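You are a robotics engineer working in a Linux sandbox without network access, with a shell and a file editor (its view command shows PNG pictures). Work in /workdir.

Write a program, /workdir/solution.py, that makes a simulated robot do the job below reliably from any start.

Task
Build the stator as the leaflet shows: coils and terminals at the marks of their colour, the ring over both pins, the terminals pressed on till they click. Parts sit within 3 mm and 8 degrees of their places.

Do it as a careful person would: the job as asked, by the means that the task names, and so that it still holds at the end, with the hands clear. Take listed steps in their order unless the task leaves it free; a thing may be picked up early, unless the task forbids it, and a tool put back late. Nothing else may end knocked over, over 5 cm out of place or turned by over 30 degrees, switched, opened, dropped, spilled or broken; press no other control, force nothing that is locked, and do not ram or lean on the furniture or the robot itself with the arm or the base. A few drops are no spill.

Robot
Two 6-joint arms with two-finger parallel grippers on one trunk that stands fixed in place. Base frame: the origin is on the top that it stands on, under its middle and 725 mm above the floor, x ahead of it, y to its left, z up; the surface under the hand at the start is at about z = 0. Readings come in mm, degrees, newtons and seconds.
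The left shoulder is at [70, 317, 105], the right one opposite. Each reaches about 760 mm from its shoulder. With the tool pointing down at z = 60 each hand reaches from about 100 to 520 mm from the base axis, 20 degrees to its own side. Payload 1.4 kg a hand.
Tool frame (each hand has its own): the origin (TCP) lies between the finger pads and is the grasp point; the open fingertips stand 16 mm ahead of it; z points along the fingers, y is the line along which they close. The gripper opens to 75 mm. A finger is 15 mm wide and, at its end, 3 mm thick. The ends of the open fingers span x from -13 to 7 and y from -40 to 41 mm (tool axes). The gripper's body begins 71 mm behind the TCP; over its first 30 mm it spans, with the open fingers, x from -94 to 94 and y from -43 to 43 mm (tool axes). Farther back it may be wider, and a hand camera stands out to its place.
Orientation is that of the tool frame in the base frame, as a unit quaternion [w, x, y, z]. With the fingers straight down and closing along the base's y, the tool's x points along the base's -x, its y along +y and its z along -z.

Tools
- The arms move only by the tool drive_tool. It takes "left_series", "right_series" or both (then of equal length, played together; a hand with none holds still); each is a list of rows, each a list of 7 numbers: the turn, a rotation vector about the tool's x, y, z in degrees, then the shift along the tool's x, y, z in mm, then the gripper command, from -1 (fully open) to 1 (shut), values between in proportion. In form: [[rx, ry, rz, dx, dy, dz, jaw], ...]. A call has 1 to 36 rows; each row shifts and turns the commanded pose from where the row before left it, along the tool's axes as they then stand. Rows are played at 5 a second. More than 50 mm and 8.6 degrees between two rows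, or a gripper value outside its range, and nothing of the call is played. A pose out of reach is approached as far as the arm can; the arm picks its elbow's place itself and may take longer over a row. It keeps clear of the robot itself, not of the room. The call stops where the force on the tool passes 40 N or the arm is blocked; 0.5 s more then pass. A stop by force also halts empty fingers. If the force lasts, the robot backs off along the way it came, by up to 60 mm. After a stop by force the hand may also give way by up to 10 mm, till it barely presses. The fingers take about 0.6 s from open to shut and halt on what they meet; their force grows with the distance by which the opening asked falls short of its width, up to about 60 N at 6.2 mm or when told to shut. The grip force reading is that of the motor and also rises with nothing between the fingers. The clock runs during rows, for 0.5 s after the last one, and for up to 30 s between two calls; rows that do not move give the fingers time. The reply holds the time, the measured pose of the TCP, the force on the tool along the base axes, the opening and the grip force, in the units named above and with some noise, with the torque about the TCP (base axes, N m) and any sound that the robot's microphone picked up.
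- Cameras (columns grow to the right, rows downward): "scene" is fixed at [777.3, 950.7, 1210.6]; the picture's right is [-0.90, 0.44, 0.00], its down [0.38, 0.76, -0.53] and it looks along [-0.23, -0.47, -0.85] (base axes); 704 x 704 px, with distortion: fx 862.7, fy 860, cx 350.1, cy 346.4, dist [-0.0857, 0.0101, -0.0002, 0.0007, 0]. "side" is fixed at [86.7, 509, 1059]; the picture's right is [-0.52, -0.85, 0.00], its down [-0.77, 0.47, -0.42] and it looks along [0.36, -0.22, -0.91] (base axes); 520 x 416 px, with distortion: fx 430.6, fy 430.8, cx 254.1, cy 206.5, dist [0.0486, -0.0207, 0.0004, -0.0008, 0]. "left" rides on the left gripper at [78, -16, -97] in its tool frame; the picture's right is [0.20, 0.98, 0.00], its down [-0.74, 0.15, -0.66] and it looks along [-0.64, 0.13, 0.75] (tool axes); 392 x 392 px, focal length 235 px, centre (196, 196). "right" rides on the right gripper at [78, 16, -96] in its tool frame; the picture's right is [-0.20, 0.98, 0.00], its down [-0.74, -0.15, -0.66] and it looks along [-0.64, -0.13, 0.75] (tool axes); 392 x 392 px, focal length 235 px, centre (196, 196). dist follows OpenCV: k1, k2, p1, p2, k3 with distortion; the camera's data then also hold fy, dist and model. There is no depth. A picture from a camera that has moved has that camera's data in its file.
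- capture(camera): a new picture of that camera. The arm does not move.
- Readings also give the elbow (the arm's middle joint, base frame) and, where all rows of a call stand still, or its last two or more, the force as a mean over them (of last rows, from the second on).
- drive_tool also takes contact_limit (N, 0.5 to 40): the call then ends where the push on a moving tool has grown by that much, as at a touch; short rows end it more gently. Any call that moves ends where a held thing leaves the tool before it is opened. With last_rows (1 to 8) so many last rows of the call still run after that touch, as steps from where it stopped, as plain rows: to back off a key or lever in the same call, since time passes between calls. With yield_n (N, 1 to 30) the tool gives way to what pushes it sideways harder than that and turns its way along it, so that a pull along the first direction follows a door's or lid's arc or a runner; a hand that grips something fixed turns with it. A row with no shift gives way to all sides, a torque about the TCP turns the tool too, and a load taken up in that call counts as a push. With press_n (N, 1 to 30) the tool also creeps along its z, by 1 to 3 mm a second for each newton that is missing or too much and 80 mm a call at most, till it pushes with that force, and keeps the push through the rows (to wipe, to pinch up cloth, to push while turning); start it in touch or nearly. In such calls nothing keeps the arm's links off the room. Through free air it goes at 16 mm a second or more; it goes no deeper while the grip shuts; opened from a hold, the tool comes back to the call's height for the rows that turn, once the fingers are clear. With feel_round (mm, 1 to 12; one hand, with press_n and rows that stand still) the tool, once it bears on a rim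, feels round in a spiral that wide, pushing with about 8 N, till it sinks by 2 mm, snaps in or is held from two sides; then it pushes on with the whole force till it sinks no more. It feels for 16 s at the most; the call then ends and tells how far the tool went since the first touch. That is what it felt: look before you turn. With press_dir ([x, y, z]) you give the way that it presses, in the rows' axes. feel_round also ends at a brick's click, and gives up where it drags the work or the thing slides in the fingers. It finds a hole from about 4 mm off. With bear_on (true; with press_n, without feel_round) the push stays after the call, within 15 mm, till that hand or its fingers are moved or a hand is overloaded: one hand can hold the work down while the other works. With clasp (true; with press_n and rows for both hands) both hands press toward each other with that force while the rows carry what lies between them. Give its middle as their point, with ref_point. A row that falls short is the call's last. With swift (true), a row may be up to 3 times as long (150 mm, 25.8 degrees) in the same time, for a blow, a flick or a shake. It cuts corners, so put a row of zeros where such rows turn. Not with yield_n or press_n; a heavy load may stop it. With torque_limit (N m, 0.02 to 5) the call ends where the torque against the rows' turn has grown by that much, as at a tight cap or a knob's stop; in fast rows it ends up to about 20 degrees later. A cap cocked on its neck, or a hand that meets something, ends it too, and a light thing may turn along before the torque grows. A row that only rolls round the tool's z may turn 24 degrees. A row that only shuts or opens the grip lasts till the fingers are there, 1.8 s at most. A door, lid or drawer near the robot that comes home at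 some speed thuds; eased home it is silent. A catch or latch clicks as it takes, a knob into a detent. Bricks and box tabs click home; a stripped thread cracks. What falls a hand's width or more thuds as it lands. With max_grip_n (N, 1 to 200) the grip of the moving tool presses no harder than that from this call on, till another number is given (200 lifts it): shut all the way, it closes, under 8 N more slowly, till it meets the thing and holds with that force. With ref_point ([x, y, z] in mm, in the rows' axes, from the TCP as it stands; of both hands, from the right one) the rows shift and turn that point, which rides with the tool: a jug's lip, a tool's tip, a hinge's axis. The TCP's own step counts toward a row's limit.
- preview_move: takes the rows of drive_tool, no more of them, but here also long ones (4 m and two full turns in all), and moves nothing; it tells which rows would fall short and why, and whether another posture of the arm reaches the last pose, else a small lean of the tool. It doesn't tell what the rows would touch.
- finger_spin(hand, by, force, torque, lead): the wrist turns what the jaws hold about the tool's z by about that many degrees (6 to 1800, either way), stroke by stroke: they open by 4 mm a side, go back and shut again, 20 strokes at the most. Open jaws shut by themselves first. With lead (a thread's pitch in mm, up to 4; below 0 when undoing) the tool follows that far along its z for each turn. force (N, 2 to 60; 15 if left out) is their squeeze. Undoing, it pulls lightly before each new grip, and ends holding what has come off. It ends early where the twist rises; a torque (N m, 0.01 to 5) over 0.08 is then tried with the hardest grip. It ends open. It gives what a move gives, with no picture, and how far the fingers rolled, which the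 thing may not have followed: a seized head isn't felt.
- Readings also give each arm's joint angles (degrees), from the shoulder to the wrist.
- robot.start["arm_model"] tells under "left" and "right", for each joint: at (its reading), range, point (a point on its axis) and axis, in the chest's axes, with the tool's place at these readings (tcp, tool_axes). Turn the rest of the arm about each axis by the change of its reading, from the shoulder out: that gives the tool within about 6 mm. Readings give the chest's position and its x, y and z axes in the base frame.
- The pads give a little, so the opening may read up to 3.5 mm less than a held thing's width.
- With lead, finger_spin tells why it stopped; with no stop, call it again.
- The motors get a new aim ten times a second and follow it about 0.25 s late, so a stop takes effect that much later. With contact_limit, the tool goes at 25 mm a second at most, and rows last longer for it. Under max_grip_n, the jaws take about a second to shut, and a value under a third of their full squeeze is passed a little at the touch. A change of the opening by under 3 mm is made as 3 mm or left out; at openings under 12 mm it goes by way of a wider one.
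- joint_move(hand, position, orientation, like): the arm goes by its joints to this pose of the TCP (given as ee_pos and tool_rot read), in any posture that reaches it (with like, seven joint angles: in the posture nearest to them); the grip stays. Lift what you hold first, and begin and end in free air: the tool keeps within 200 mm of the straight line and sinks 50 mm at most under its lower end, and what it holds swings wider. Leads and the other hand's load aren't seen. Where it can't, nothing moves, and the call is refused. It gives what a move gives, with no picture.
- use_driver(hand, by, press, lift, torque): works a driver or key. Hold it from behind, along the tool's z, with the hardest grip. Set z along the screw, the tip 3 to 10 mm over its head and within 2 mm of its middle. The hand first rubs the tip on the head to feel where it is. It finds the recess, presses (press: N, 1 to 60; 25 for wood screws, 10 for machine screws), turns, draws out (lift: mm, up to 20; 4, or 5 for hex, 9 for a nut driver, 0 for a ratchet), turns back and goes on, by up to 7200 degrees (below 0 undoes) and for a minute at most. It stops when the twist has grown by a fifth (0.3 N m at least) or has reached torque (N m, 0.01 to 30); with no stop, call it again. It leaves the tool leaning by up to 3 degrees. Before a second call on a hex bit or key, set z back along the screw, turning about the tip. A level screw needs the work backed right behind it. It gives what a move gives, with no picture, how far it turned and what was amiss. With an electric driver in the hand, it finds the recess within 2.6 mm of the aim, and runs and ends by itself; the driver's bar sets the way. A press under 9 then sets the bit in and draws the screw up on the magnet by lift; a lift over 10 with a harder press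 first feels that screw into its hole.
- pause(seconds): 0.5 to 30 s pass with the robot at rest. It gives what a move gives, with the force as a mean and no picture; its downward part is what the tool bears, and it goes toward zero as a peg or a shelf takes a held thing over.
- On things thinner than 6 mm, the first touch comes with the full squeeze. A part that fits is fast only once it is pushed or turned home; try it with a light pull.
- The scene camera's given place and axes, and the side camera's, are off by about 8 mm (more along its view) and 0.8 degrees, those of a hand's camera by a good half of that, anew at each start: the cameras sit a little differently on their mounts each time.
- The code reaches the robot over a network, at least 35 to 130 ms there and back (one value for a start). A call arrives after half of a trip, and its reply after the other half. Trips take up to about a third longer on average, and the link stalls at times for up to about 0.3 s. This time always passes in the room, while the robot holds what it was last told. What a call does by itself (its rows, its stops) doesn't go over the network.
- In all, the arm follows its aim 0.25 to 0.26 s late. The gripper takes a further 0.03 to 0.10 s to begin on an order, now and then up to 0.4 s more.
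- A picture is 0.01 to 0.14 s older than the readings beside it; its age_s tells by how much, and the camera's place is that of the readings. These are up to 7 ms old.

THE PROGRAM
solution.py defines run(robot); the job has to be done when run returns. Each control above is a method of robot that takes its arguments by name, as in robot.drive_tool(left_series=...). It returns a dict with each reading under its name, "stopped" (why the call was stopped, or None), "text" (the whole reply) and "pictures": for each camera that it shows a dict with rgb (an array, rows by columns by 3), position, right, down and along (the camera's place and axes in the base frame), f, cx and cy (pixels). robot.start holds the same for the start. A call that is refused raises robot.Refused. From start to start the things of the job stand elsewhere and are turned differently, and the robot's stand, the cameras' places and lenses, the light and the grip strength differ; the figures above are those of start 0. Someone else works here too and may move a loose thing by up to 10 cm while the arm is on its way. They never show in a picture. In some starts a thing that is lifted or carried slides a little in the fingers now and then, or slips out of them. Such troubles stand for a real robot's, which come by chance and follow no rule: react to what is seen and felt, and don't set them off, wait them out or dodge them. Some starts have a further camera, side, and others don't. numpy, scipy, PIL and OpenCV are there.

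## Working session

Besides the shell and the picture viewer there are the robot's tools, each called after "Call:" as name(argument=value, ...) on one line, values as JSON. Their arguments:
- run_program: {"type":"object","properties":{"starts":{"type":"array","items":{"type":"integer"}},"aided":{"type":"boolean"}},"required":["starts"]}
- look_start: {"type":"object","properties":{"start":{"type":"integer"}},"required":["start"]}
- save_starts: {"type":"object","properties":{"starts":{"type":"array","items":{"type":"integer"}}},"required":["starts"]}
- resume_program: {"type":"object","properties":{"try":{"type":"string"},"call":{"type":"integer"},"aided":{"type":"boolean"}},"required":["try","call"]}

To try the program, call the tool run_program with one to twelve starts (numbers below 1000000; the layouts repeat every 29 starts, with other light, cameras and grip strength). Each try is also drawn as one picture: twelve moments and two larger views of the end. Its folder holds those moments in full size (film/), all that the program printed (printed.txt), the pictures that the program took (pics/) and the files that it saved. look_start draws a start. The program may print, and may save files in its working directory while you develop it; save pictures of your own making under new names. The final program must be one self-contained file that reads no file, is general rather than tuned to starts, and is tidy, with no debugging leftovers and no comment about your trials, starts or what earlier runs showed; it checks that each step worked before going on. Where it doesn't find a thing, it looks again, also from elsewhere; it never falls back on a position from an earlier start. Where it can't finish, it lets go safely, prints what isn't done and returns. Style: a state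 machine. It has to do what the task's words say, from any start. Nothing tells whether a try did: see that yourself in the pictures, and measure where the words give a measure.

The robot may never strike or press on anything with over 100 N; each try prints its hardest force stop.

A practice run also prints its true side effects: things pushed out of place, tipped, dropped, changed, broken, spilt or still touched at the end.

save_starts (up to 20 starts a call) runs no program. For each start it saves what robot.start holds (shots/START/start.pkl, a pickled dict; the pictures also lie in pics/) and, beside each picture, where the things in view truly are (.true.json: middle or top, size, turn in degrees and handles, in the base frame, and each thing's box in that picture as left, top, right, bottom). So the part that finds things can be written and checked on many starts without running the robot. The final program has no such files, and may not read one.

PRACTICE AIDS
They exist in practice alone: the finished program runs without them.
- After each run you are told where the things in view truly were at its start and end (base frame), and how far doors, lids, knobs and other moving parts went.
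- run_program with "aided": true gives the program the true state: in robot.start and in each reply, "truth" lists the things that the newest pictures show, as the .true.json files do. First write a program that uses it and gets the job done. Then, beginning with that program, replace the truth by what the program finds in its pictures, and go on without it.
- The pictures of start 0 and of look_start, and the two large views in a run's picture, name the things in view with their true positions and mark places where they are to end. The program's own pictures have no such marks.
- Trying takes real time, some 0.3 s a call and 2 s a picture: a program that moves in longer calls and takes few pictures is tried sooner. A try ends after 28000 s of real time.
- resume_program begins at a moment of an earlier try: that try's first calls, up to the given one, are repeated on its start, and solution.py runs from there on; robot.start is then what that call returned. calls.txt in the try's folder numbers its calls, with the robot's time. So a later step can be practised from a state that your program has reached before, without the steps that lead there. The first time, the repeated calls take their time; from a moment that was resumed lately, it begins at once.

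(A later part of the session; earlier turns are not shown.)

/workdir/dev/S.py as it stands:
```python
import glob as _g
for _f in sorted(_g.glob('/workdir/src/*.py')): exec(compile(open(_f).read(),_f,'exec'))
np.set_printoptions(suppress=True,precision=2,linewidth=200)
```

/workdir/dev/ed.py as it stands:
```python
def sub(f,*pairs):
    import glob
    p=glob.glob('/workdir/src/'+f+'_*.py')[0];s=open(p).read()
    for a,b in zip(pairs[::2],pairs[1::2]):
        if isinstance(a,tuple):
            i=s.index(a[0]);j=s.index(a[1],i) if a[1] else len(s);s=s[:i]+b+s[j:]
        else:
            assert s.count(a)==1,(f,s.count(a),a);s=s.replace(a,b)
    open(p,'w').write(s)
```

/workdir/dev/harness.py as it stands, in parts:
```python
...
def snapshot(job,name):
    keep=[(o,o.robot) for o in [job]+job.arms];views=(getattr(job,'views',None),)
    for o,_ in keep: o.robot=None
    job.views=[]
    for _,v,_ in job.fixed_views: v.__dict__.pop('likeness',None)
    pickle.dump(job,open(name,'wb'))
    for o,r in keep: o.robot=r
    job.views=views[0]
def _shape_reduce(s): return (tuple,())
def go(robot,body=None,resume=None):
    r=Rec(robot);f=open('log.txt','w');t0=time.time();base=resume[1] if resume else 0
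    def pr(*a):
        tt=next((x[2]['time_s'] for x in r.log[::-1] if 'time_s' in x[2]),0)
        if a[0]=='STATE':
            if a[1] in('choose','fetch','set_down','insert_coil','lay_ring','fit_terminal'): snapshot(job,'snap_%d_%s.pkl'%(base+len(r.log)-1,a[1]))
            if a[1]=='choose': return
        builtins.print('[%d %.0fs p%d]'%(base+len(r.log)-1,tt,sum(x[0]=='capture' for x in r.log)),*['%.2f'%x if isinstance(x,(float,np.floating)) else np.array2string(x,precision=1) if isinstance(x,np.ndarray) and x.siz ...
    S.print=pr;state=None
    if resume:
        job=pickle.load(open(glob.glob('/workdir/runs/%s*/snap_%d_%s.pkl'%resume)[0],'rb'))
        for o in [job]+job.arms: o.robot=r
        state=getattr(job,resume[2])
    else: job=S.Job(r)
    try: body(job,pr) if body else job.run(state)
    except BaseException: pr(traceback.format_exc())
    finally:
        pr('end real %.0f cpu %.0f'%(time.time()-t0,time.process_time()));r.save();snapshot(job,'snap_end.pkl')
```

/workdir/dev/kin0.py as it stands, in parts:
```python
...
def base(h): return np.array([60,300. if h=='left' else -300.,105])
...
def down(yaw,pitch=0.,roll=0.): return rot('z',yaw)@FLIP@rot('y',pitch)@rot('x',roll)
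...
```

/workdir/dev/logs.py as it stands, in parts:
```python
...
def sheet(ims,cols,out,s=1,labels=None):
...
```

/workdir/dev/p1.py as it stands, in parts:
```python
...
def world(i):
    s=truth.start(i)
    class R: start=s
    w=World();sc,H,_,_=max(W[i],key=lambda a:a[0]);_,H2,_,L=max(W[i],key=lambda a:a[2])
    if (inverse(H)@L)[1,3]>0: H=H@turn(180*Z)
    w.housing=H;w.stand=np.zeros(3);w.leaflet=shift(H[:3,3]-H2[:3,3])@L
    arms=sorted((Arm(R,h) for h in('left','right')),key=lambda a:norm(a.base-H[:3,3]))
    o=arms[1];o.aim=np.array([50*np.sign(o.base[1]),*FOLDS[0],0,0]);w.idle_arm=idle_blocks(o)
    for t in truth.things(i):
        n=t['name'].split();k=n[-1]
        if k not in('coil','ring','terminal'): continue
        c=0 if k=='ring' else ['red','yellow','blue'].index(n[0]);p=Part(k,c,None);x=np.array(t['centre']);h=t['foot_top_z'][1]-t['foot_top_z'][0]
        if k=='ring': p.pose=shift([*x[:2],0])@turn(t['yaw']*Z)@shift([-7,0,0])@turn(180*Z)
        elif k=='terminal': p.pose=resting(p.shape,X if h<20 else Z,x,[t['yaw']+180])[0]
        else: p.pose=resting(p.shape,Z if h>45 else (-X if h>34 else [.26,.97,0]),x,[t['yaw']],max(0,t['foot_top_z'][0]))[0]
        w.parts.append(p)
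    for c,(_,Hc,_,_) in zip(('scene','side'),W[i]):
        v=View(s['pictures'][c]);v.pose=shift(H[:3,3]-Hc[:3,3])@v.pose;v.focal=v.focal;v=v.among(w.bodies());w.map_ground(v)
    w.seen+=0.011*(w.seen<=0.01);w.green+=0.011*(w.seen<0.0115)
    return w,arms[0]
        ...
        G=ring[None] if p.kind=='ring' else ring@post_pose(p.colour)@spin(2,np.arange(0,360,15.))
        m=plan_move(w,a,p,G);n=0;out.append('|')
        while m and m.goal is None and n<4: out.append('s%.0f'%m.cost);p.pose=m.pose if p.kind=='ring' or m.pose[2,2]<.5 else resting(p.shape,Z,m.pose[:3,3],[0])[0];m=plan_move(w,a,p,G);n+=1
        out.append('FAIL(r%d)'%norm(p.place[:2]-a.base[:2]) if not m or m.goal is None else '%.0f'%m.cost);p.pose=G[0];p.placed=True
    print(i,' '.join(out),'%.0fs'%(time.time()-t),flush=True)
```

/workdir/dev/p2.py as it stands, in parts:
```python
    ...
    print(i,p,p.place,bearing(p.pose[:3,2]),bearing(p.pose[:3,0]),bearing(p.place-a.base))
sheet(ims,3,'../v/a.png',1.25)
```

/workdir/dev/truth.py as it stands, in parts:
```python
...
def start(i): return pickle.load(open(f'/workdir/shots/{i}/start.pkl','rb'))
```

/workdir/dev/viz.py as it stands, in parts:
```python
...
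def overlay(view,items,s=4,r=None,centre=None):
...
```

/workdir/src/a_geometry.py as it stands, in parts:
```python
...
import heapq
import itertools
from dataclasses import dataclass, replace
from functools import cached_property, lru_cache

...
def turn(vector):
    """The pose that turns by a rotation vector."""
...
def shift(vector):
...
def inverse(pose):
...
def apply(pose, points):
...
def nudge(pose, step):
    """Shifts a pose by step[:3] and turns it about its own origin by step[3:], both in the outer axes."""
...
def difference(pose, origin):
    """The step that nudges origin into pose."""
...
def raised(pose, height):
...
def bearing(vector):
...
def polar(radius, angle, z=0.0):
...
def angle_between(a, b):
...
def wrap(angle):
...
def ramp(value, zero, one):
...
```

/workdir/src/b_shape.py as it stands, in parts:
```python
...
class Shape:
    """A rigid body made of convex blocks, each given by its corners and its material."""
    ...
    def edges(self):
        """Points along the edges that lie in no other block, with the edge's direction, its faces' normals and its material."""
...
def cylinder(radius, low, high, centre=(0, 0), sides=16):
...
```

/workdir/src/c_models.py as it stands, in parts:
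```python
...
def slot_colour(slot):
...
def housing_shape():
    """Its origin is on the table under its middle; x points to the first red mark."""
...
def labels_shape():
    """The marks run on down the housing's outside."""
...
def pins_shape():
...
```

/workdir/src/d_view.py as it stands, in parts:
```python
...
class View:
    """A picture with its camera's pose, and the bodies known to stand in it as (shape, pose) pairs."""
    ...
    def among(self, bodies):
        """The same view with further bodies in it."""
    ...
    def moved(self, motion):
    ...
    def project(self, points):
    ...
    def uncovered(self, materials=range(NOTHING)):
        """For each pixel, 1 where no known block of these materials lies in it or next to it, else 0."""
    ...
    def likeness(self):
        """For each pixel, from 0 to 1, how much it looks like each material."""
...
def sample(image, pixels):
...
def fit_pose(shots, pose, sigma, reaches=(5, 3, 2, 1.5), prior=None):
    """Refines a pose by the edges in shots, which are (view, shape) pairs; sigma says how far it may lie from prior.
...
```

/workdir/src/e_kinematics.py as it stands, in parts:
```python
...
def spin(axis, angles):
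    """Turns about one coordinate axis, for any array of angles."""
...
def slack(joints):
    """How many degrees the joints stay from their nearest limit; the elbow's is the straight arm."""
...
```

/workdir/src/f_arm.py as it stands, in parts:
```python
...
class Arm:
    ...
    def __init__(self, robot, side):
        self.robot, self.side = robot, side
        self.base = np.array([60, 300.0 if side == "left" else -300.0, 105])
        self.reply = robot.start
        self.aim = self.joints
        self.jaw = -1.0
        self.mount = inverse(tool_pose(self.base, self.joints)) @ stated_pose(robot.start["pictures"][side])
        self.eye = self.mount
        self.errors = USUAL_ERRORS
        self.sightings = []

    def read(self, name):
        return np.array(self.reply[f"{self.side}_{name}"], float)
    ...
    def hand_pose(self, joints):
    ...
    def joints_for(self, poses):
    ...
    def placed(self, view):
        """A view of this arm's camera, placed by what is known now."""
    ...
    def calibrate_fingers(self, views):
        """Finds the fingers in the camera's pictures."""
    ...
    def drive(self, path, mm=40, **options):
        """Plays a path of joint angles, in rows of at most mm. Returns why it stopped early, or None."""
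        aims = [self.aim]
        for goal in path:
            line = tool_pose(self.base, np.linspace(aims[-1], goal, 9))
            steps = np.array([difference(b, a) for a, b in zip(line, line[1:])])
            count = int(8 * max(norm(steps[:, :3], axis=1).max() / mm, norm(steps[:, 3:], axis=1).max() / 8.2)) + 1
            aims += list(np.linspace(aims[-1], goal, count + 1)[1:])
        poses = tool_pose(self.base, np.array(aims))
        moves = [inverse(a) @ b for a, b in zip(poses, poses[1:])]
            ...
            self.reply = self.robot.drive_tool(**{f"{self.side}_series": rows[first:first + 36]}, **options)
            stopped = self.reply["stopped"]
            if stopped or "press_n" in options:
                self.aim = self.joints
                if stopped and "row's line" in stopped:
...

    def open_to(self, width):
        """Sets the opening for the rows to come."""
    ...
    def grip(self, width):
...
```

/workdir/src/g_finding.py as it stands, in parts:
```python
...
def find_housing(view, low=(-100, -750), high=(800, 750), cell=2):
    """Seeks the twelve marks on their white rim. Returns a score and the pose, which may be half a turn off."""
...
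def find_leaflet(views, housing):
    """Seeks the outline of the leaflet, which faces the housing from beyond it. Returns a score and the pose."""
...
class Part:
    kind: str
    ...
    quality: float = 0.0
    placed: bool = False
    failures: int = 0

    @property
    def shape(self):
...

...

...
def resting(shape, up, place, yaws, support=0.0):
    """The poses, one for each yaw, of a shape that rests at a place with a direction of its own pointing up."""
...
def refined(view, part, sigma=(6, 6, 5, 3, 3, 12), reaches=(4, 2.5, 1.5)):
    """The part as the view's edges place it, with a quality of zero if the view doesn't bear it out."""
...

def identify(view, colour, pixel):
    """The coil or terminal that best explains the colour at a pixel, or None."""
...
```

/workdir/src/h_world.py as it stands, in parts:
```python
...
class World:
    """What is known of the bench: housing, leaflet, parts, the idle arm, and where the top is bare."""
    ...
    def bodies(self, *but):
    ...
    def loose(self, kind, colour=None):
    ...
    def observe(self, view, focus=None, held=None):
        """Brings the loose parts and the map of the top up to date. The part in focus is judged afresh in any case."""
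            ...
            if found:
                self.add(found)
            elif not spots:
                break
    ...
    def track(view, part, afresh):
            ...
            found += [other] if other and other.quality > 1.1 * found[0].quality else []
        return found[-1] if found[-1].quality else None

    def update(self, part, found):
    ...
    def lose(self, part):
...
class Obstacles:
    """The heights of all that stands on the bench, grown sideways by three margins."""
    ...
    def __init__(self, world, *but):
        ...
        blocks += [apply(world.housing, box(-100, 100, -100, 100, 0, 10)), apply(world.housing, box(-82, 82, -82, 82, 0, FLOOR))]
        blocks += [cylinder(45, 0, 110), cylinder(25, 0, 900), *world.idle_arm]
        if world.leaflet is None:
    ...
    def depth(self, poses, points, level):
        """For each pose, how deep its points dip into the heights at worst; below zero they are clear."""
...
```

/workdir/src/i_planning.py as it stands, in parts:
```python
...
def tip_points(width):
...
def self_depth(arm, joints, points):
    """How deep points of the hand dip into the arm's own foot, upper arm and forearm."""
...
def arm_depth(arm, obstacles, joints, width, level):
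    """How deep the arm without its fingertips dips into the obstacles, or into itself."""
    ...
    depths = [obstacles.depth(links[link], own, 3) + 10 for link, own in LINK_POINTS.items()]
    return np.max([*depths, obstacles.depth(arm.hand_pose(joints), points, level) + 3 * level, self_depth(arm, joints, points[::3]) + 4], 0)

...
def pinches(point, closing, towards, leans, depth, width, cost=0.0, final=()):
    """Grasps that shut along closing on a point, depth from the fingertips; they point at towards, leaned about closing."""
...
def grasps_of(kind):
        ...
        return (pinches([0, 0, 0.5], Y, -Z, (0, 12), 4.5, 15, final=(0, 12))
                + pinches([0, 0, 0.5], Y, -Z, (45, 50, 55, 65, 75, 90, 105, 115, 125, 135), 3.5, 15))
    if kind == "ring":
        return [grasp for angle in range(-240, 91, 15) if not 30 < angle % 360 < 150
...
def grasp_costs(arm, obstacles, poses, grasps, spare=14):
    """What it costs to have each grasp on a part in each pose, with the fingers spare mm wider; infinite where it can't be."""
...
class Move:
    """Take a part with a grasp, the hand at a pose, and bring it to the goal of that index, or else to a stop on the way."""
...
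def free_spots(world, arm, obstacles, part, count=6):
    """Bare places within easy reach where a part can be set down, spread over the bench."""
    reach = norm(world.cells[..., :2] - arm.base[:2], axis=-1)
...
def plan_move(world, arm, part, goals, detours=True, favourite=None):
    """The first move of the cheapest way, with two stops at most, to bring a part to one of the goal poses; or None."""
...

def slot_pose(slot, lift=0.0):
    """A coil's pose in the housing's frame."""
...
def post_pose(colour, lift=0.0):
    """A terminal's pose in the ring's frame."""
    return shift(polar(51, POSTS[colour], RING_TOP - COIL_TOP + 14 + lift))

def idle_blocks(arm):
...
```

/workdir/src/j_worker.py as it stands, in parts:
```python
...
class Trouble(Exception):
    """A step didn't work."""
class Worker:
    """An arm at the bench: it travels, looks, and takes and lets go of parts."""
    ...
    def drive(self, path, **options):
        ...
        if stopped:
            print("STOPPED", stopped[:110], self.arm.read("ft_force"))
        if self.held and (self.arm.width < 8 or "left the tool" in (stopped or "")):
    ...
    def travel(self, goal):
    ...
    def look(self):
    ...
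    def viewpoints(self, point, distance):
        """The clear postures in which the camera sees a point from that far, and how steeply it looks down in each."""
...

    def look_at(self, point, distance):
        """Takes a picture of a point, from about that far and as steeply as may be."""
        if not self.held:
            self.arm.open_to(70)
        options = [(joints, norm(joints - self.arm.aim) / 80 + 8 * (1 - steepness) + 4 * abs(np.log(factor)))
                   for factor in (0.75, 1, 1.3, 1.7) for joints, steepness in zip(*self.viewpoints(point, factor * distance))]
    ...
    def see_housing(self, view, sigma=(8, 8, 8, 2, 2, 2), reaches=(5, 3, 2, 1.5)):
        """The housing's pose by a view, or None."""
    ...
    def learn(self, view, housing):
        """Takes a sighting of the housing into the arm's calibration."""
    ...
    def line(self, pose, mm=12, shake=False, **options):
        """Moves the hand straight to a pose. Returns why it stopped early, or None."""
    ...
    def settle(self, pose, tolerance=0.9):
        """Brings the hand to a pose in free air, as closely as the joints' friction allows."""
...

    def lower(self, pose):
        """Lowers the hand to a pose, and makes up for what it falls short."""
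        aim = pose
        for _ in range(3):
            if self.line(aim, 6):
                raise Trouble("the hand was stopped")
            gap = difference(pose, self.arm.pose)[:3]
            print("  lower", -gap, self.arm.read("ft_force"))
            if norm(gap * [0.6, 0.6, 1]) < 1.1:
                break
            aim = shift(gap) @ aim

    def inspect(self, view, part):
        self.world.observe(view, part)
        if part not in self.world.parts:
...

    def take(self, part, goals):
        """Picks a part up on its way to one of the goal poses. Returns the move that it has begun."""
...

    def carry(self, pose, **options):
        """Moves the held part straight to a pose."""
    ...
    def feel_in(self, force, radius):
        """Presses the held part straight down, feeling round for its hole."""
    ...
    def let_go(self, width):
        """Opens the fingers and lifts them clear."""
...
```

```bash
cd /workdir/dev; python3 - <<'E'
from ed import sub
import glob,re
for f in glob.glob('/workdir/src/*.py'):
    s=open(f).read();open(f,'w').write(re.sub(r'\bprint\(','note(',s))
sub('h','cylinder(45, 0, 110), cylinder(25, 0, 900)','cylinder(45, 0, 45), cylinder(32, 0, 110), cylinder(22, 0, 900)',
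'''        return found[-1] if found[-1].quality else None
''','''        return grounded(view, found[-1]) if found[-1].quality else None
''','''                self.add(found)
''','''                self.add(grounded(own, found))
''')
sub('g','''def identify(view''','''def grounded(view, part):
    """A part that seems about as high as the top is taken to rest on it, which tells its range better than its size does."""
    lowest = apply(part.pose, part.shape.corners)[:, 2].min()
    if lowest > (3 if part.kind == "coil" else 7):
        return part
    pose = part.pose
    if part.kind != "coil":
        up = pose[2, :3] * ([0, 0, 1] if abs(pose[2, 2]) > 0.7 else [1, 1, 0])
        axis = np.cross(pose[:3, :3] @ up / norm(up), Z)
        pose = nudge(pose, np.r_[0, 0, 0, np.degrees(axis)])
    ray = part.place - view.pose[:3, 3]
    pose = shift(-ray / ray[2] * apply(pose, part.shape.corners)[:, 2].min()) @ pose
    found = refined(view, replace(part, pose=pose), (3, 3, 0.1, 0.3, 0.3, 5), (2.5, 1.5))
    return found if found.quality > 0.5 * part.quality else part


def identify(view''','''    failures: int = 0
''','')
sub('i','self_depth(arm, joints, points[::3]) + 4]','self_depth(arm, joints, points[::3]) + 2 * level - 3]',
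'''(45, 50, 55, 65, 75, 90, 105, 115, 125, 135), 3.5, 15))''','''(45, 50, 55, 65, 75, 90, 105, 115, 125, 135), 3.5, 15)
                + pinches([0, 0, 0], Z, -X, (0,), 4, 28, 2))''',
'RING_TOP - COIL_TOP + 14 + lift','POST_TOP - COIL_TOP + 2 + lift',
'''def slot_pose(''','''def plan_rest(world, arm, part, grasp):
    """A move that sets the held part down on a bare place, or None."""
    obstacles = Obstacles(world, part)
    ups = [up for group in RESTS[part.kind] for up in group] + [part.pose[2, :3] * [1, 1, 0]] * (part.kind == "terminal")
    stops = [resting(part.shape, up, spot, range(0, 360, 20)) for spot in free_spots(world, arm, obstacles, part) for up in ups if norm(up) > 0.5]
    if stops:
        stops = np.vstack(stops)
        costs = grasp_costs(arm, obstacles, stops, [grasp], 6)[:, 0] + 2 * (1 - stops[:, 2, 2])
        if np.isfinite(costs.min()):
            return Move(grasp, None, stops[costs.argmin()], None, costs.min())
    return None


RAKES = np.array([turn(-lean * Y) @ turn(roll * Z) @ FLIP @ shift([-0.6, 0, -16]) for lean in range(10, 63, 4) for roll in range(-90, 91, 30)])


def plan_drag(world, arm, part):
    """The hand's pose behind a far part, and the stroke with which the shut fingertips rake it nearer; or None."""
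    obstacles, others = Obstacles(world), Obstacles(world, part)
    outward = bearing(part.place - arm.base)
    strokes = []
    for swerve in (0, -15, 15, -30, 30, -50, 50):
        steps = [polar(-length, outward + swerve) for length in range(20, 121 if part.kind == "ring" else 71, 10)]
        depths = others.depth(np.array([shift(step) @ part.pose for step in steps]), part.shape.edges[::6, 0], 2)
        strokes += steps[:np.argmax(np.r_[depths, 99] > 5)]
    if not strokes:
        return None
    stroke = min(strokes, key=lambda step: norm((part.place + step - arm.base)[:2]))
    away = -stroke / norm(stroke)
    crest = part.place * [1, 1, 0] - 40 * (part.kind == "ring") * away
    beyond = np.repeat(np.arange(4, 41, 3), len(RAKES))
    hands = np.vstack([shift(crest + step * away) @ turn(outward * Z) @ RAKES for step in np.unique(beyond)])
    hands[:, 2, 3] += obstacles.depth(hands, tip_points(0), 1).clip(2)
    tips = (hands @ [0.6, 0, 16, 1])[:, 2]
    joints = arm.joints_for(np.array([shift(step) @ hands for step in (HOVER * Z, 0 * Z, stroke / 2, stroke)]))
    keep = (slack(joints).min(0) > 1.5) & (tips < apply(part.pose, part.shape.middles)[:, 2].min() + 10)
    if keep.any():
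        keep[keep] = (arm_depth(arm, obstacles, joints[1, keep], 0, 1) < 0) & (arm_depth(arm, others, joints[2:, keep], 0, 1).max(0) < 0)
    costs = np.where(keep, tips + abs(beyond - 26) / 12 + 6 * (1 + hands[:, 2, 2]), np.inf)
    return (hands[costs.argmin()], stroke) if keep.any() else None


def slot_pose(''')
sub('f','''            stopped = self.reply["stopped"]
''','''            stopped = self.reply["stopped"]
            self.clicks += any("snap" in line or "click" in line for line in self.reply["text"].splitlines() if line.startswith("heard"))
''','''        self.sightings = []
''','''        self.sightings = []
        self.clicks = 0
''')
sub('j',('    def lower(','    def inspect('),'''    def lower(self, pose):
        """Lowers the hand to a pose, and makes up for what it falls short."""
        aim = pose
        for _ in range(3):
            stopped = self.line(aim, 6, contact_limit=10)
            gap = difference(pose, self.arm.pose)[:3]
            note("  lower", -gap, self.arm.read("ft_force"))
            if stopped and gap[2] < -4.5:
                raise Trouble("something is under the fingers")
            if stopped or norm(gap * [0.6, 0.6, 1]) < 1.1:
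                break
            aim = shift(gap) @ aim

''',('    def take(','    def carry('),'''    def look_closely(self, part):
        self.inspect(self.look_at(part.place, 110 + 1.5 * part.shape.radius), part)

    def hover(self, part, goals):
        """Brings the open hand over a part until the plan for it stands. Returns the move, or None if there is none."""
        arm, move = self.arm, None
        for attempt in range(6):
            move = plan_move(self.world, arm, part, goals, favourite=move and move.grasp)
            if move is None:
                return None
            gap = difference(raised(move.hand, HOVER), arm.hand_pose(arm.aim))
            note("take", part, part.place, part.pose[2, :3], bearing(part.pose[:3, 0]), part.quality, "grasp", grasps_of(part.kind).index(move.grasp), move.goal, move.cost, gap)
            if attempt and norm(gap[:3]) < 12 and norm(gap[3:]) < 14:
                return move
            arm.open_to(move.grasp.opening + 16)
            self.travel(arm.joints_for(raised(move.hand, HOVER)))
            self.inspect(self.look(), part)
        raise Trouble(f"the {part} can't be made out")

    def take(self, part, move):
        """Grips a part from the hover and lifts it."""
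        arm, grasp = self.arm, move.grasp
        arm.open_to(grasp.opening)
        self.settle(raised(move.hand, 18), 2.5)
        self.lower(move.hand)
        arm.grip(0)
        note("shut", arm.width, arm.read("grasp_force"), arm.read("ft_force"))
        if not -4.5 < arm.width - grasp.width < 2.5:
            self.let_go(grasp.opening)
            raise Trouble(f"the {part} isn't gripped")
        self.held, self.in_hand = part, inverse(grasp.pose)
        gap = apply(inverse(arm.pose), move.hand[:3, 3]) * [1, 0, 1]
        self.in_hand = shift(gap) @ self.in_hand
        self.lift(HOVER + 8)
        self.check_hold(self.look())
        note("in hand", difference(self.in_hand, inverse(grasp.pose)))

    def check_hold(self, view):
        """Measures how the held part lies in the hand; if it has slid, it is sought more widely."""
        part, own = self.held, view.moved(inverse(view.hand))
        sigma = (2, 0.7, 0.4 if part.kind == "terminal" else 2, 1.5, 6, 1.5)
        found = refined(own, replace(part, pose=self.in_hand), sigma, (6, 4, 2.5, 1.5))
        slid = [turn(angle * Y) @ shift([x, 0, z]) @ self.in_hand for angle, x, z in
                ((15, 0, 0), (-15, 0, 0), (32, 0, 0), (-32, 0, 0), (0, 0, 5), (0, 5, 0), (0, -5, 0))]
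        for pose in slid:
            other = refined(own, replace(part, pose=shift(10 * Z) @ pose @ shift(-10 * self.in_hand[2, :3])), (3, 0.7, 3, 1.5, 10, 1.5), (5, 3, 1.5))
            found = other if other.quality > 1.3 * found.quality + 10 else found
        note("hold", found.quality, difference(found.pose, self.in_hand), self.arm.width)
        if found.quality:
            self.in_hand = found.pose
        part.pose = view.hand @ self.in_hand

    def drag(self, part):
        """Rakes a part nearer that lies too far to be gripped."""
        arm = self.arm
        arm.open_to(0)
        for attempt in range(2):
            plan = plan_drag(self.world, arm, part)
            if plan is None:
                raise Trouble(f"there is no way to take the {part}")
            hand, stroke = plan
            note("drag", part, part.place, stroke, hand[:3, 3], arm.joints_for(hand))
            self.travel(arm.joints_for(raised(hand, HOVER)))
            if not attempt:
                self.inspect(self.look(), part)
        self.settle(raised(hand, 22), 2.5)
        stopped = self.line(raised(hand, -3), 3, contact_limit=5)
        note("  down", stopped, difference(arm.pose, hand))
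        self.line(shift(stroke) @ arm.hand_pose(arm.aim), 5, contact_limit=20)
        note("  raked", difference(arm.pose, hand), arm.read("ft_force"))
        self.line(shift(-4 * stroke / norm(stroke) + 4 * Z) @ arm.hand_pose(arm.aim))
        self.lift(HOVER)
        part.pose, part.detail = shift(stroke) @ part.pose, 0.0

    def push_down(self, point, force):
        """Presses on a point with the nearly shut fingertips."""
        arm, obstacles = self.arm, Obstacles(self.world)
        hands = shift(point) @ spin(2, np.arange(0, 360, 15.0)) @ FLIP @ shift([-0.6, 0, -16])
        joints = arm.joints_for(hands)
        depths = np.where(slack(joints) > 4, arm_depth(arm, obstacles, np.nan_to_num(joints), 7, 1).clip(-10), np.inf)
        hand = hands[(depths + norm(np.nan_to_num(joints) - arm.aim, axis=1) / 50).argmin()]
        arm.open_to(7)
        self.travel(arm.joints_for(raised(hand, 30)))
        self.settle(raised(hand, 12))
        self.line(raised(hand, 1), 4, contact_limit=5)
        self.drive([arm.aim] * 12, press_n=force)
        note("pushed", difference(arm.pose, hand), arm.clicks)
        self.lift(HOVER + 8)

''')
E
cat > ../src/k_job.py <<'E'
# ---------------------------------------------------------------------------------------------- the job

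STEPS = [("coil", colour, 4) for colour in COLOURS] + [("ring", None, 1)] + [("terminal", colour, 1) for colour in (YELLOW, RED, BLUE)]
MOST_TROUBLES, MOST_FETCHES = 12, 20


class Job:
    """The state machine. Each state is a method that returns the next one, and a Trouble in any leads to recover."""

    def __init__(self, robot):
        self.robot = robot
        self.world = World()
        self.arms = [Arm(robot, side) for side in ("left", "right")]
        self.arm = self.worker = None
        self.cameras, self.views = {}, []
        self.places = {}
        self.part = self.move = self.goals = None
        self.troubles = self.fetches = self.pushes = 0
        self.coils_checked = False

    def run(self, state=None):
        state = state or self.fold_arms
        while state:
            note("STATE", state.__name__)
            try:
                state = state()
            except Trouble as trouble:
                print(f"Trouble: {trouble}.")
                self.troubles += 1
                state = self.recover if self.troubles < MOST_TROUBLES and self.world.leaflet is not None else self.give_up

    # ------------------------------------------------------------------ getting to know the bench

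    def fold_arms(self):
        for arm in self.arms:
            arm.drive([np.array([arm.aim[0], *FOLDS[0], 0, arm.aim[5]])])
        return self.find_bench

    def fixed_view(self, name, pose=None, bodies=()):
        return View(self.robot.capture(camera=name)["pictures"][name], pose, bodies)

    def find_bench(self):
        """Finds the housing roughly, gives the work to the nearer arm and swings the other away."""
        world = self.world
        views = {name: self.fixed_view(name) for name in ("scene", "side") if name in self.robot.start["pictures"]}
        found = {name: find_housing(view) for name, view in views.items()}
        score, world.housing = max(found.values(), key=lambda item: item[0])
        for swing, arm in itertools.product((0, -40, 40, -80), self.arms):
            if score < 4:
                arm.drive([np.array([swing * np.sign(arm.base[1]), *FOLDS[0], 0, 0])] * 2)
                score, world.housing = max((score, world.housing), find_housing(arm.look()), key=lambda item: item[0])
        note("housing", score, [item[0] for item in found.values()], world.housing[:3, 3])
        self.cameras = {name: (views[name], pose if norm(pose[:3, 3] - world.housing[:3, 3]) < 60 else None) for name, (_, pose) in found.items()}
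        self.arm, idle = sorted(self.arms, key=lambda arm: norm(arm.base - world.housing[:3, 3]))
        idle.drive([np.array([50 * np.sign(idle.base[1]), *FOLDS[0], 0, 0])])
        world.stand, world.idle_arm = self.arm.base, idle_blocks(idle)
        self.worker = Worker(self.arm, world)
        return self.overview

    def overview(self):
        """Looks at the housing from high up, and finds the leaflet beyond it."""
        world, worker, arm = self.world, self.worker, self.arm
        middle, outward = world.housing[:3, 3], bearing(world.housing[:3, 3] - arm.base)
        for point, distance in ((middle, 320), (middle + polar(150, outward + 40, 60), 420), (middle + polar(150, outward - 40, 60), 420)):
            self.views.append(worker.look_at(point, distance))
            housing = worker.see_housing(self.views[-1])
            if housing is not None:
                worker.learn(self.views[-1], housing)
        if not arm.sightings:
            raise Trouble("the housing isn't found")
        for view, housing in self.cameras.values():
            if housing is not None:
                view.pose = shift(world.housing[:3, 3] - housing[:3, 3]) @ view.pose
        fixed = [view for view, housing in self.cameras.values() if housing is not None]
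        score, leaflet = find_leaflet([arm.placed(view) for view in self.views] + fixed, world.housing)
        note("leaflet", score, leaflet[:3, 3], bearing(leaflet[:3, 0]))
        world.leaflet = leaflet
        return self.calibrate

    def calibrate(self):
        """Looks at the housing in many postures, to learn where the readings lead, where the fingers are and where the pins are."""
        world, worker, arm = self.world, self.worker, self.arm
        views, pins = [], np.zeros(2)
        for distance, width in zip((240, 240, 200, 200, 170, 170, 170, 200, 170), itertools.cycle((20, 55, 32, 10, 70))):
            arm.open_to(width)
            joints, steepness = worker.viewpoints(apply(world.housing, RIM * Z), distance)
            joints = joints[steepness > 0.6]
            if len(joints):
                known = np.array([sighting[0] for sighting in arm.sightings] + [arm.aim])
                novelty = norm((joints[:, None] - known) * [1, 1, 1, 1, 1.5, 0.7], axis=-1).min(1)
                worker.travel(joints[(novelty - norm(joints - arm.aim, axis=1) / 8).argmax()])
                views.append(worker.look())
                housing = worker.see_housing(views[-1])
                if housing is not None:
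                    shots = [(views[-1].among([(housing_shape(), housing)]), pins_shape())]
                    pins += [fit_pose(shots, housing @ turn(yaw * Z), [0.3] * 6, (2,))[1] for yaw in (0, 180)]
                    worker.learn(views[-1], housing)
        if pins[1] > pins[0]:
            world.housing = world.housing @ turn(180 * Z)
            arm.sightings = [(joints, seen @ turn(180 * Z)) for joints, seen in arm.sightings]
        share = arm.calibrate_fingers(views)
        note("calibrated", len(arm.sightings), pins, share, arm.errors, difference(arm.eye, arm.mount), world.housing[:3, 3])
        for view in self.views + views:
            world.observe(arm.placed(view))
        self.views = []
        return self.survey

    def count(self, kind, colour, placed=(False, True)):
        return sum(part.kind == kind and colour in (None, part.colour) and part.placed in placed for part in self.world.parts)

    def all_known(self):
        return all(self.count(kind, colour) >= count for kind, colour, count in STEPS)

    def hints(self):
        """For each cell of the bench, how likely a missing part is there."""
        world = self.world

        def near(place, radius):
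            return np.exp(-(norm(world.cells[..., :2] - place[:2], axis=-1) / radius) ** 2)

        hints = 0.02 * near(world.housing[:3, 3], 500) + sum(0.1 * near(place, 110) for place in world.lost)
        for name, (first, _) in self.cameras.items():
            view = self.fixed_view(name, first.pose, world.bodies() + [(labels_shape(), world.housing)])
            tints = view.likeness[..., :3].sum(-1) * view.uncovered()
            specks = tints * (cv2.dilate(cv2.blur(tints, (41, 41)), np.ones((41, 41))) < 0.4)
            hints += sample(cv2.GaussianBlur(specks, (0, 0), 3), view.project(world.cells + 15 * Z))
        return hints * ramp(norm(world.cells - self.arm.base, axis=-1), 900, 600) * ramp(norm(world.cells - world.housing[:3, 3], axis=-1), 800, 500)

    def survey(self):
        """Looks wherever the top hasn't been seen well lately, until all parts are known."""
        world = self.world
        hints = self.hints()
        for _ in range(16):
            if self.all_known():
                break
            point = world.cells.reshape(-1, 3)[cv2.GaussianBlur(hints * ramp(world.detail, 0.9, 0.6), (0, 0), 7).argmax()]
            hints *= 1 - 0.9 * np.exp(-(norm(world.cells - point, axis=-1) / 110) ** 2)
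            with suppress(Trouble):
                world.observe(self.worker.look_at(point, 230))
            note("survey", point, len(world.parts))
        world.lost = []
        return self.choose

    def search(self):
        """Starts the survey anew, because a part isn't where it was."""
        self.world.detail[:] = 0
        self.fetches += 3
        return self.survey

    # ------------------------------------------------------------------ fetching

    def free_places(self, kind, colour):
        """Where a part of this sort may go, as poses in the housing's frame."""
        if kind == "coil":
            taken = [self.slot_of(place) for part, place in self.places.items() if part.placed and part.kind == "coil"]
            return np.array([slot_pose(slot) for slot in range(12) if slot_colour(slot) == colour and slot not in taken])
        ring = shift(COIL_TOP * Z)
        return ring[None] if kind == "ring" else ring @ post_pose(colour) @ spin(2, np.arange(0, 360, 15.0))

    @staticmethod
    def slot_of(place):
        return round(bearing(place[:3, 3]) / 30) % 12

    def release_poses(self, part):
        """A coil is let go a little above its place, since the fingers have no room lower down."""
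        return raised(self.world.housing, 4 * (part.kind == "coil")) @ self.free_places(part.kind, part.colour)

    def choose(self):
        """Picks the next part in the leaflet's order, the handiest of its sort."""
        world = self.world
        for kind, colour, count in STEPS:
            if kind != "coil" and not self.coils_checked:
                return self.check_coils
            if self.count(kind, colour, [True]) < count:
                parts = world.loose(kind, colour)
                if self.fetches > MOST_FETCHES:
                    return self.give_up
                if not parts or world.lost and not self.all_known():
                    return self.search
                moves = [plan_move(world, self.arm, part, self.release_poses(part), False) for part in parts]
                self.part = parts[np.argmin([(move.cost if move else 20) + 10 * part.failures for move, part in zip(moves, parts)])]
                return self.fetch
        return self.check_all

    def fetch(self):
        worker, part = self.worker, self.part
        self.fetches += 1
        if part.detail < 1.2:
            sort = str(part)
            worker.look_closely(part)
            if str(part) != sort:
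                return self.choose
        self.move = worker.hover(part, self.release_poses(part))
        if self.move is None:
            worker.drag(part)
            return self.choose
        worker.take(part, self.move)
        if self.move.goal is None:
            return self.set_down
        self.places[part] = self.free_places(part.kind, part.colour)[self.move.goal]
        self.pushes = 0
        return {"coil": self.insert_coil, "ring": self.lay_ring, "terminal": self.fit_terminal}[part.kind]

    def set_down(self):
        """Sets the held part down on the bench, to take it again with a better grasp."""
        worker, arm, part, move = self.worker, self.arm, self.part, self.move
        worker.travel(arm.joints_for(raised(move.pose, HOVER) @ inverse(worker.in_hand)))
        worker.check_hold(worker.look())
        worker.carry(raised(move.pose, 9))
        stopped = worker.carry(raised(move.pose, -5), mm=3, contact_limit=5)
        note("set down", bool(stopped), difference(arm.pose @ worker.in_hand, move.pose), arm.read("ft_force"))
        worker.let_go(move.grasp.opening)
        arm.grip(move.grasp.opening + 16)
        worker.inspect(worker.look(), part)
        return self.choose

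    # ------------------------------------------------------------------ fitting

    def aim(self):
        """Measures the held part and the housing in one picture. Returns the part's place as this posture has it."""
        worker = self.worker
        view = worker.look()
        worker.check_hold(view)
        housing = worker.see_housing(view, (4, 4, 4, 1, 1, 1))
        if housing is None:
            raise Trouble("the housing can't be made out")
        note("housing", difference(housing, self.world.housing))
        place = housing @ self.places[self.part]
        if self.part.kind == "terminal":
            place = place @ turn(bearing((inverse(place) @ self.part.pose)[:3, 0]) * Z)
        hand = raised(place, 5) @ inverse(worker.in_hand)
        if angle_between(hand[:3, 2], -Z) > 24 or not slack(self.arm.joints_for(hand)) > 0:
            raise Trouble(f"the {self.part} has turned in the fingers")
        return place

    def bring_over(self, height):
        """Carries the held part to that height over its place. Returns the place."""
        worker = self.worker
        worker.travel(self.arm.joints_for(raised(self.world.housing @ self.places[self.part], height) @ inverse(worker.in_hand)))
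        return self.aim()

    def line_up(self, place, height):
        """Holds the part just over its place, as exactly as picture and joints allow. Returns the place."""
        self.worker.settle(raised(place, height + 1) @ inverse(self.worker.in_hand), 2)
        place = self.aim()
        if norm(self.offset(place)[:2]) > 0.9 or norm(self.offset(place)[3:]) * self.part.shape.radius > 50:
            self.worker.settle(raised(place, height) @ inverse(self.worker.in_hand))
        note("lined up", self.offset(place))
        return place

    def offset(self, place):
        """How far the held part lies from a place by the readings, in that place's axes."""
        return difference(inverse(place) @ self.arm.pose @ self.worker.in_hand, np.eye(4))

    def slide_in(self, place, clear, down, enough):
        """Lowers the held part from the height clear to the height down; where it stops over enough, it feels for the way in."""
        worker = self.worker
        for _ in range(3):
            place = self.line_up(place, clear)
            worker.carry(raised(place, down), mm=4, contact_limit=8)
            note("in", self.offset(place))
            if self.offset(place)[2] > enough:
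                worker.feel_in(8, 4)
                note("felt", self.offset(place))
            if self.offset(place)[2] < enough:
                return
            worker.lift(clear - self.offset(place)[2])
        raise Trouble(f"the {self.part} doesn't go in")

    def insert_coil(self):
        """Lowers the coil between its neighbours a little farther out, where the gap is wider, and then into its slot."""
        worker, slot = self.worker, self.slot_of(self.places[self.part])
        place = self.bring_over(72)
        if any(part.placed and abs(wrap(30 * (self.slot_of(other) - slot))) == 30 for part, other in self.places.items()):
            worker.settle(place @ shift([4, 0, 56]) @ inverse(worker.in_hand), 1.3)
            if worker.carry(place @ shift([4, 0, 42]), mm=4, contact_limit=10) and self.offset(place)[2] > 47:
                raise Trouble(f"the {self.part} meets its neighbour")
        self.slide_in(place, 34, 4, 16)
        worker.let_go(self.move.grasp.width + 5)
        return self.check_seat

    def lay_ring(self):
        self.slide_in(self.bring_over(34), 18, -3, 6)
        self.worker.let_go(self.move.grasp.width + 8)
        return self.check_seat

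    def fit_terminal(self):
        worker, arm = self.worker, self.arm
        clicks, place = arm.clicks, self.bring_over(36)
        self.slide_in(place, 17, -1, 7)
        for _ in range(2):
            if arm.clicks == clicks:
                worker.feel_in(30, 2)
                note("pressed", self.offset(place), arm.clicks - clicks)
        self.part.clicked = arm.clicks > clicks
        worker.let_go(self.move.grasp.width + 8)
        return self.check_seat

    # ------------------------------------------------------------------ checking

    def measure(self, views, part):
        """The part as views of the housing show it at or over its place, or None."""
        world, place = self.world, self.world.housing @ self.places[part]
        sigma = (2, 2, 5, 2, 2, 2) if part.kind == "ring" else (0.5, 0.5, 5, 2, 2, 2)
        lifts = (0, 4, 9, 16, 24, 30) if part.kind == "coil" else (0, 4, 9, 14)
        fits = [refined(view.among(world.bodies(part)), replace(part, pose=raised(place, lift)), sigma, (3, 2, 1.5))
                for view in views for lift in lifts]
        best = max(fits, key=lambda fit: fit.quality, default=None)
        note("MEASURE", part, best and difference(inverse(place) @ best.pose, np.eye(4)), [round(fit.quality) for fit in fits])
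        return best if best and best.quality else None

    def housing_views(self, *views):
        """The views that show the housing, placed by it."""
        found = [(view, self.worker.see_housing(view, (4, 4, 4, 1, 1, 1))) for view in views]
        return [view.moved(self.world.housing @ inverse(housing)) for view, housing in found if housing is not None]

    def judge(self, part, found, too_high):
        """Takes a measured part as placed, has it pushed home, or gives it back to the loose ones. Returns the next state."""
        world, place = self.world, self.world.housing @ self.places[part]
        self.part, part.placed, part.detail = part, False, 0.0
        if found is None:
            world.lose(part)
            return self.search
        part.pose = found.pose
        offset = difference(inverse(place) @ found.pose, np.eye(4))
        lined_up = norm(offset[:2]) < 2.5 and norm(offset[3:5]) < 7 and (part.kind == "terminal" or abs(offset[5]) < 6)
        if part.kind == "terminal" and self.pushes and offset[2] < 1.5:
            part.clicked = part.clicked or self.pushes > 1
        if lined_up and offset[2] < too_high and (part.clicked or part.kind != "terminal"):
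            part.pose, part.placed, self.fetches = place, True, 0
        elif lined_up and offset[2] < {"coil": 26, "ring": 10, "terminal": 10}[part.kind] and self.pushes < 3:
            return self.push_home
        else:
            part.failures += 1
        return self.choose

    def check_seat(self):
        """Looks whether the part that was let go sits in its place, from elsewhere too if it doesn't seem so."""
        worker, part = self.worker, self.part
        place = self.world.housing @ self.places[part]
        part.pose = place
        found = self.measure(self.housing_views(worker.look()), part)
        if found is None or norm(found.place - place[:3, 3]) > 3:
            found = self.measure(self.housing_views(worker.look_at(place[:3, 3], 170)), part)
        return self.judge(part, found, 3)

    def push_home(self):
        worker, part = self.worker, self.part
        self.pushes += 1
        clicks = self.arm.clicks
        points = {"coil": [[1, 0, 25.5]], "terminal": [[0, 0, 14]], "ring": [polar(54, -75, RING_TOP - COIL_TOP)]}[part.kind]
        worker.push_down(apply(part.pose, points[0]), 30 if part.kind == "terminal" else 12)
        part.clicked = part.clicked or self.arm.clicks > clicks
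        return self.check_seat

    def check_parts(self, parts, too_high):
        """Measures placed parts from two sides. Returns the next state if one of them isn't home."""
        middle = apply(self.world.housing, COIL_TOP * Z)
        views = self.housing_views(self.worker.look_at(middle, 190), self.worker.look_at(middle, 190, anew=True))
        for part in parts:
            found = self.measure(views, part)
            if found is None or norm(found.place - part.place) > too_high:
                self.part, self.pushes = part, 0
                return self.check_seat
        return None

    def check_coils(self):
        state = self.check_parts([part for part in self.world.parts if part.placed], 3)
        self.coils_checked = state is None
        self.fetches += 2
        return state or self.choose

    def check_all(self):
        return self.check_parts([part for part in self.world.parts if part.placed and part.kind != "coil"], 3) or self.finish

    # ------------------------------------------------------------------ trouble and the end

    def recover(self):
        """Lifts the hand clear, and sets aside what it holds."""
        worker, arm, part = self.worker, self.arm, self.part
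        if part and not part.placed:
            part.detail, part.failures = 0.0, part.failures + 1
        if arm.pose[2, 3] < 150:
            worker.lift(45)
        if not worker.held:
            return self.choose
        worker.check_hold(worker.look())
        self.move = plan_rest(self.world, arm, part, replace(self.move.grasp, pose=inverse(worker.in_hand)))
        return self.set_down if self.move else self.give_up

    def give_up(self):
        """Says what isn't done, and lets go of what the hand holds."""
        for kind, colour, count in STEPS:
            left = count - self.count(kind, colour, [True])
            if left:
                print(f"Not done: {left} x {Part(kind, colour, None)} not in place.")
        self.troubles = -np.inf
        return self.finish

    def finish(self):
        with suppress(Trouble):
            if self.worker:
                self.worker.travel(np.array([self.arm.aim[0], *FOLDS[0], 0, 0]))
        return None


def run(robot):
    Job(robot).run()
E
python3 - <<'E'
from ed import sub
sub('a','import itertools\n','import itertools\nfrom contextlib import suppress\n')
sub('g','''    placed: bool = False
''','''    placed: bool = False
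    clicked: bool = False
    failures: int = 0
''')
sub('j','def look_at(self, point, distance):','def look_at(self, point, distance, anew=False):',
'''from about that far and as steeply as may be."""''','''from about that far and as steeply as may be; anew, from another side than now."""''',
'''        options = [(joints, norm(joints - self.arm.aim) / 80 + 8''','''        options = [(joints, abs(norm(joints - self.arm.aim) - 130 * anew) / (80 - 50 * anew) + 8''')
s=open('harness.py').read()
s=s.replace("S.print=pr;","S.note=pr;S.print=lambda *a:pr('PRINT',*a);").replace("    job.views=[]\n    for _,v,_ in job.fixed_views: v.__dict__.pop('likeness',None)\n","    job.views=[];cams=job.cameras;job.cameras={k:(copy.copy(v),h) for k,(v,h) in cams.items()}\n    for v,_ in job.cameras.values(): v.__dict__.pop('likeness',None);v.rgb=None\n").replace("    job.views=views[0]","    job.views=views[0];job.cameras=cams")
open('harness.py','w').write(s)
open('S.py','a').write("def note(*a): pass\n")
s=open('p1.py').read()
s=s.replace("    w.seen+=0.011","    w.green=w.seen.copy()\n    w.seen+=0.011")
s=s.replace("        m=plan_move(w,a,p,G);n=0;out.append('|')\n","""        m=plan_move(w,a,p,G);n=0;out.append('|')
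        while not m and n<3:
            d=plan_drag(w,a,p);n+=1
            if not d: break
            out.append('d%d,l%d,z%d'%(norm(d[1]),angle_between(d[0][:3,2],-Z),(d[0]@[.6,0,16,1])[2]));p.pose=shift(d[1])@p.pose;m=plan_move(w,a,p,G)
        n=0
""")
open('p1.py','w').write(s)
from viz import *
import truth
from logs import sheet
sh=Shape([(cylinder(45,0,45),DARK),(cylinder(32,0,110),DARK),(cylinder(22,0,300),DARK)],4);ims=[]
for i in (21,0,7):
    v=View(truth.start(i)['pictures']['scene']);x,y=v.project(np.array([0,0,70.])).astype(int);im=overlay(v,[(sh,np.eye(4))],4);ims.append(cv2.copyMakeBorder(im,300,300,300,300,0)[4*y:4*y+600,4*x+50:4*x+550])
sheet(ims,3,'../v/a.png')
E
python3 p1.py | awk -F'|' '{print substr($1,1,2) ($1 ~ /FAIL/ ? " COILFAIL":"") "|" $2 "|" $3 "|" $4 "|" $5}' | grep -e FAIL -e d
```

```text
1 | d119,l37,z2 s5 0 | s11 s7 1 | s7 1 | s7 1 7s
2 | d119,l34,z2 2 | s11 s7 1 | s7 1 | s11 s7 1 4s
5 | 1 | s7 1 | FAIL(r743) | s12 s7 1 4s
8 | d119,l34,z2 s7 0 | s8 1 | s7 1 | s7 1 5s
14| d120,l45,z3 s7 0 | 1 | s11 s7 1 | s11 s7 1 6s
21| d120,l34,z2 1 | s7 1 | s11 s7 1 | 1 4s
23| 2 | s7 1 | d70,l45,z2 s13 s7 1 | s12 s7 1 5s
28| 3 | s7 1 | d70,l45,z6 s7 1 | s7 1 4s/workdir/src/h_world.py:95: RuntimeWarning: overflow encountered in multiply
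  return GROUND_CELL * cv2.distanceTransform(cv2.medianBlur(bare, 3), cv2.DIST_L2, 5)
```

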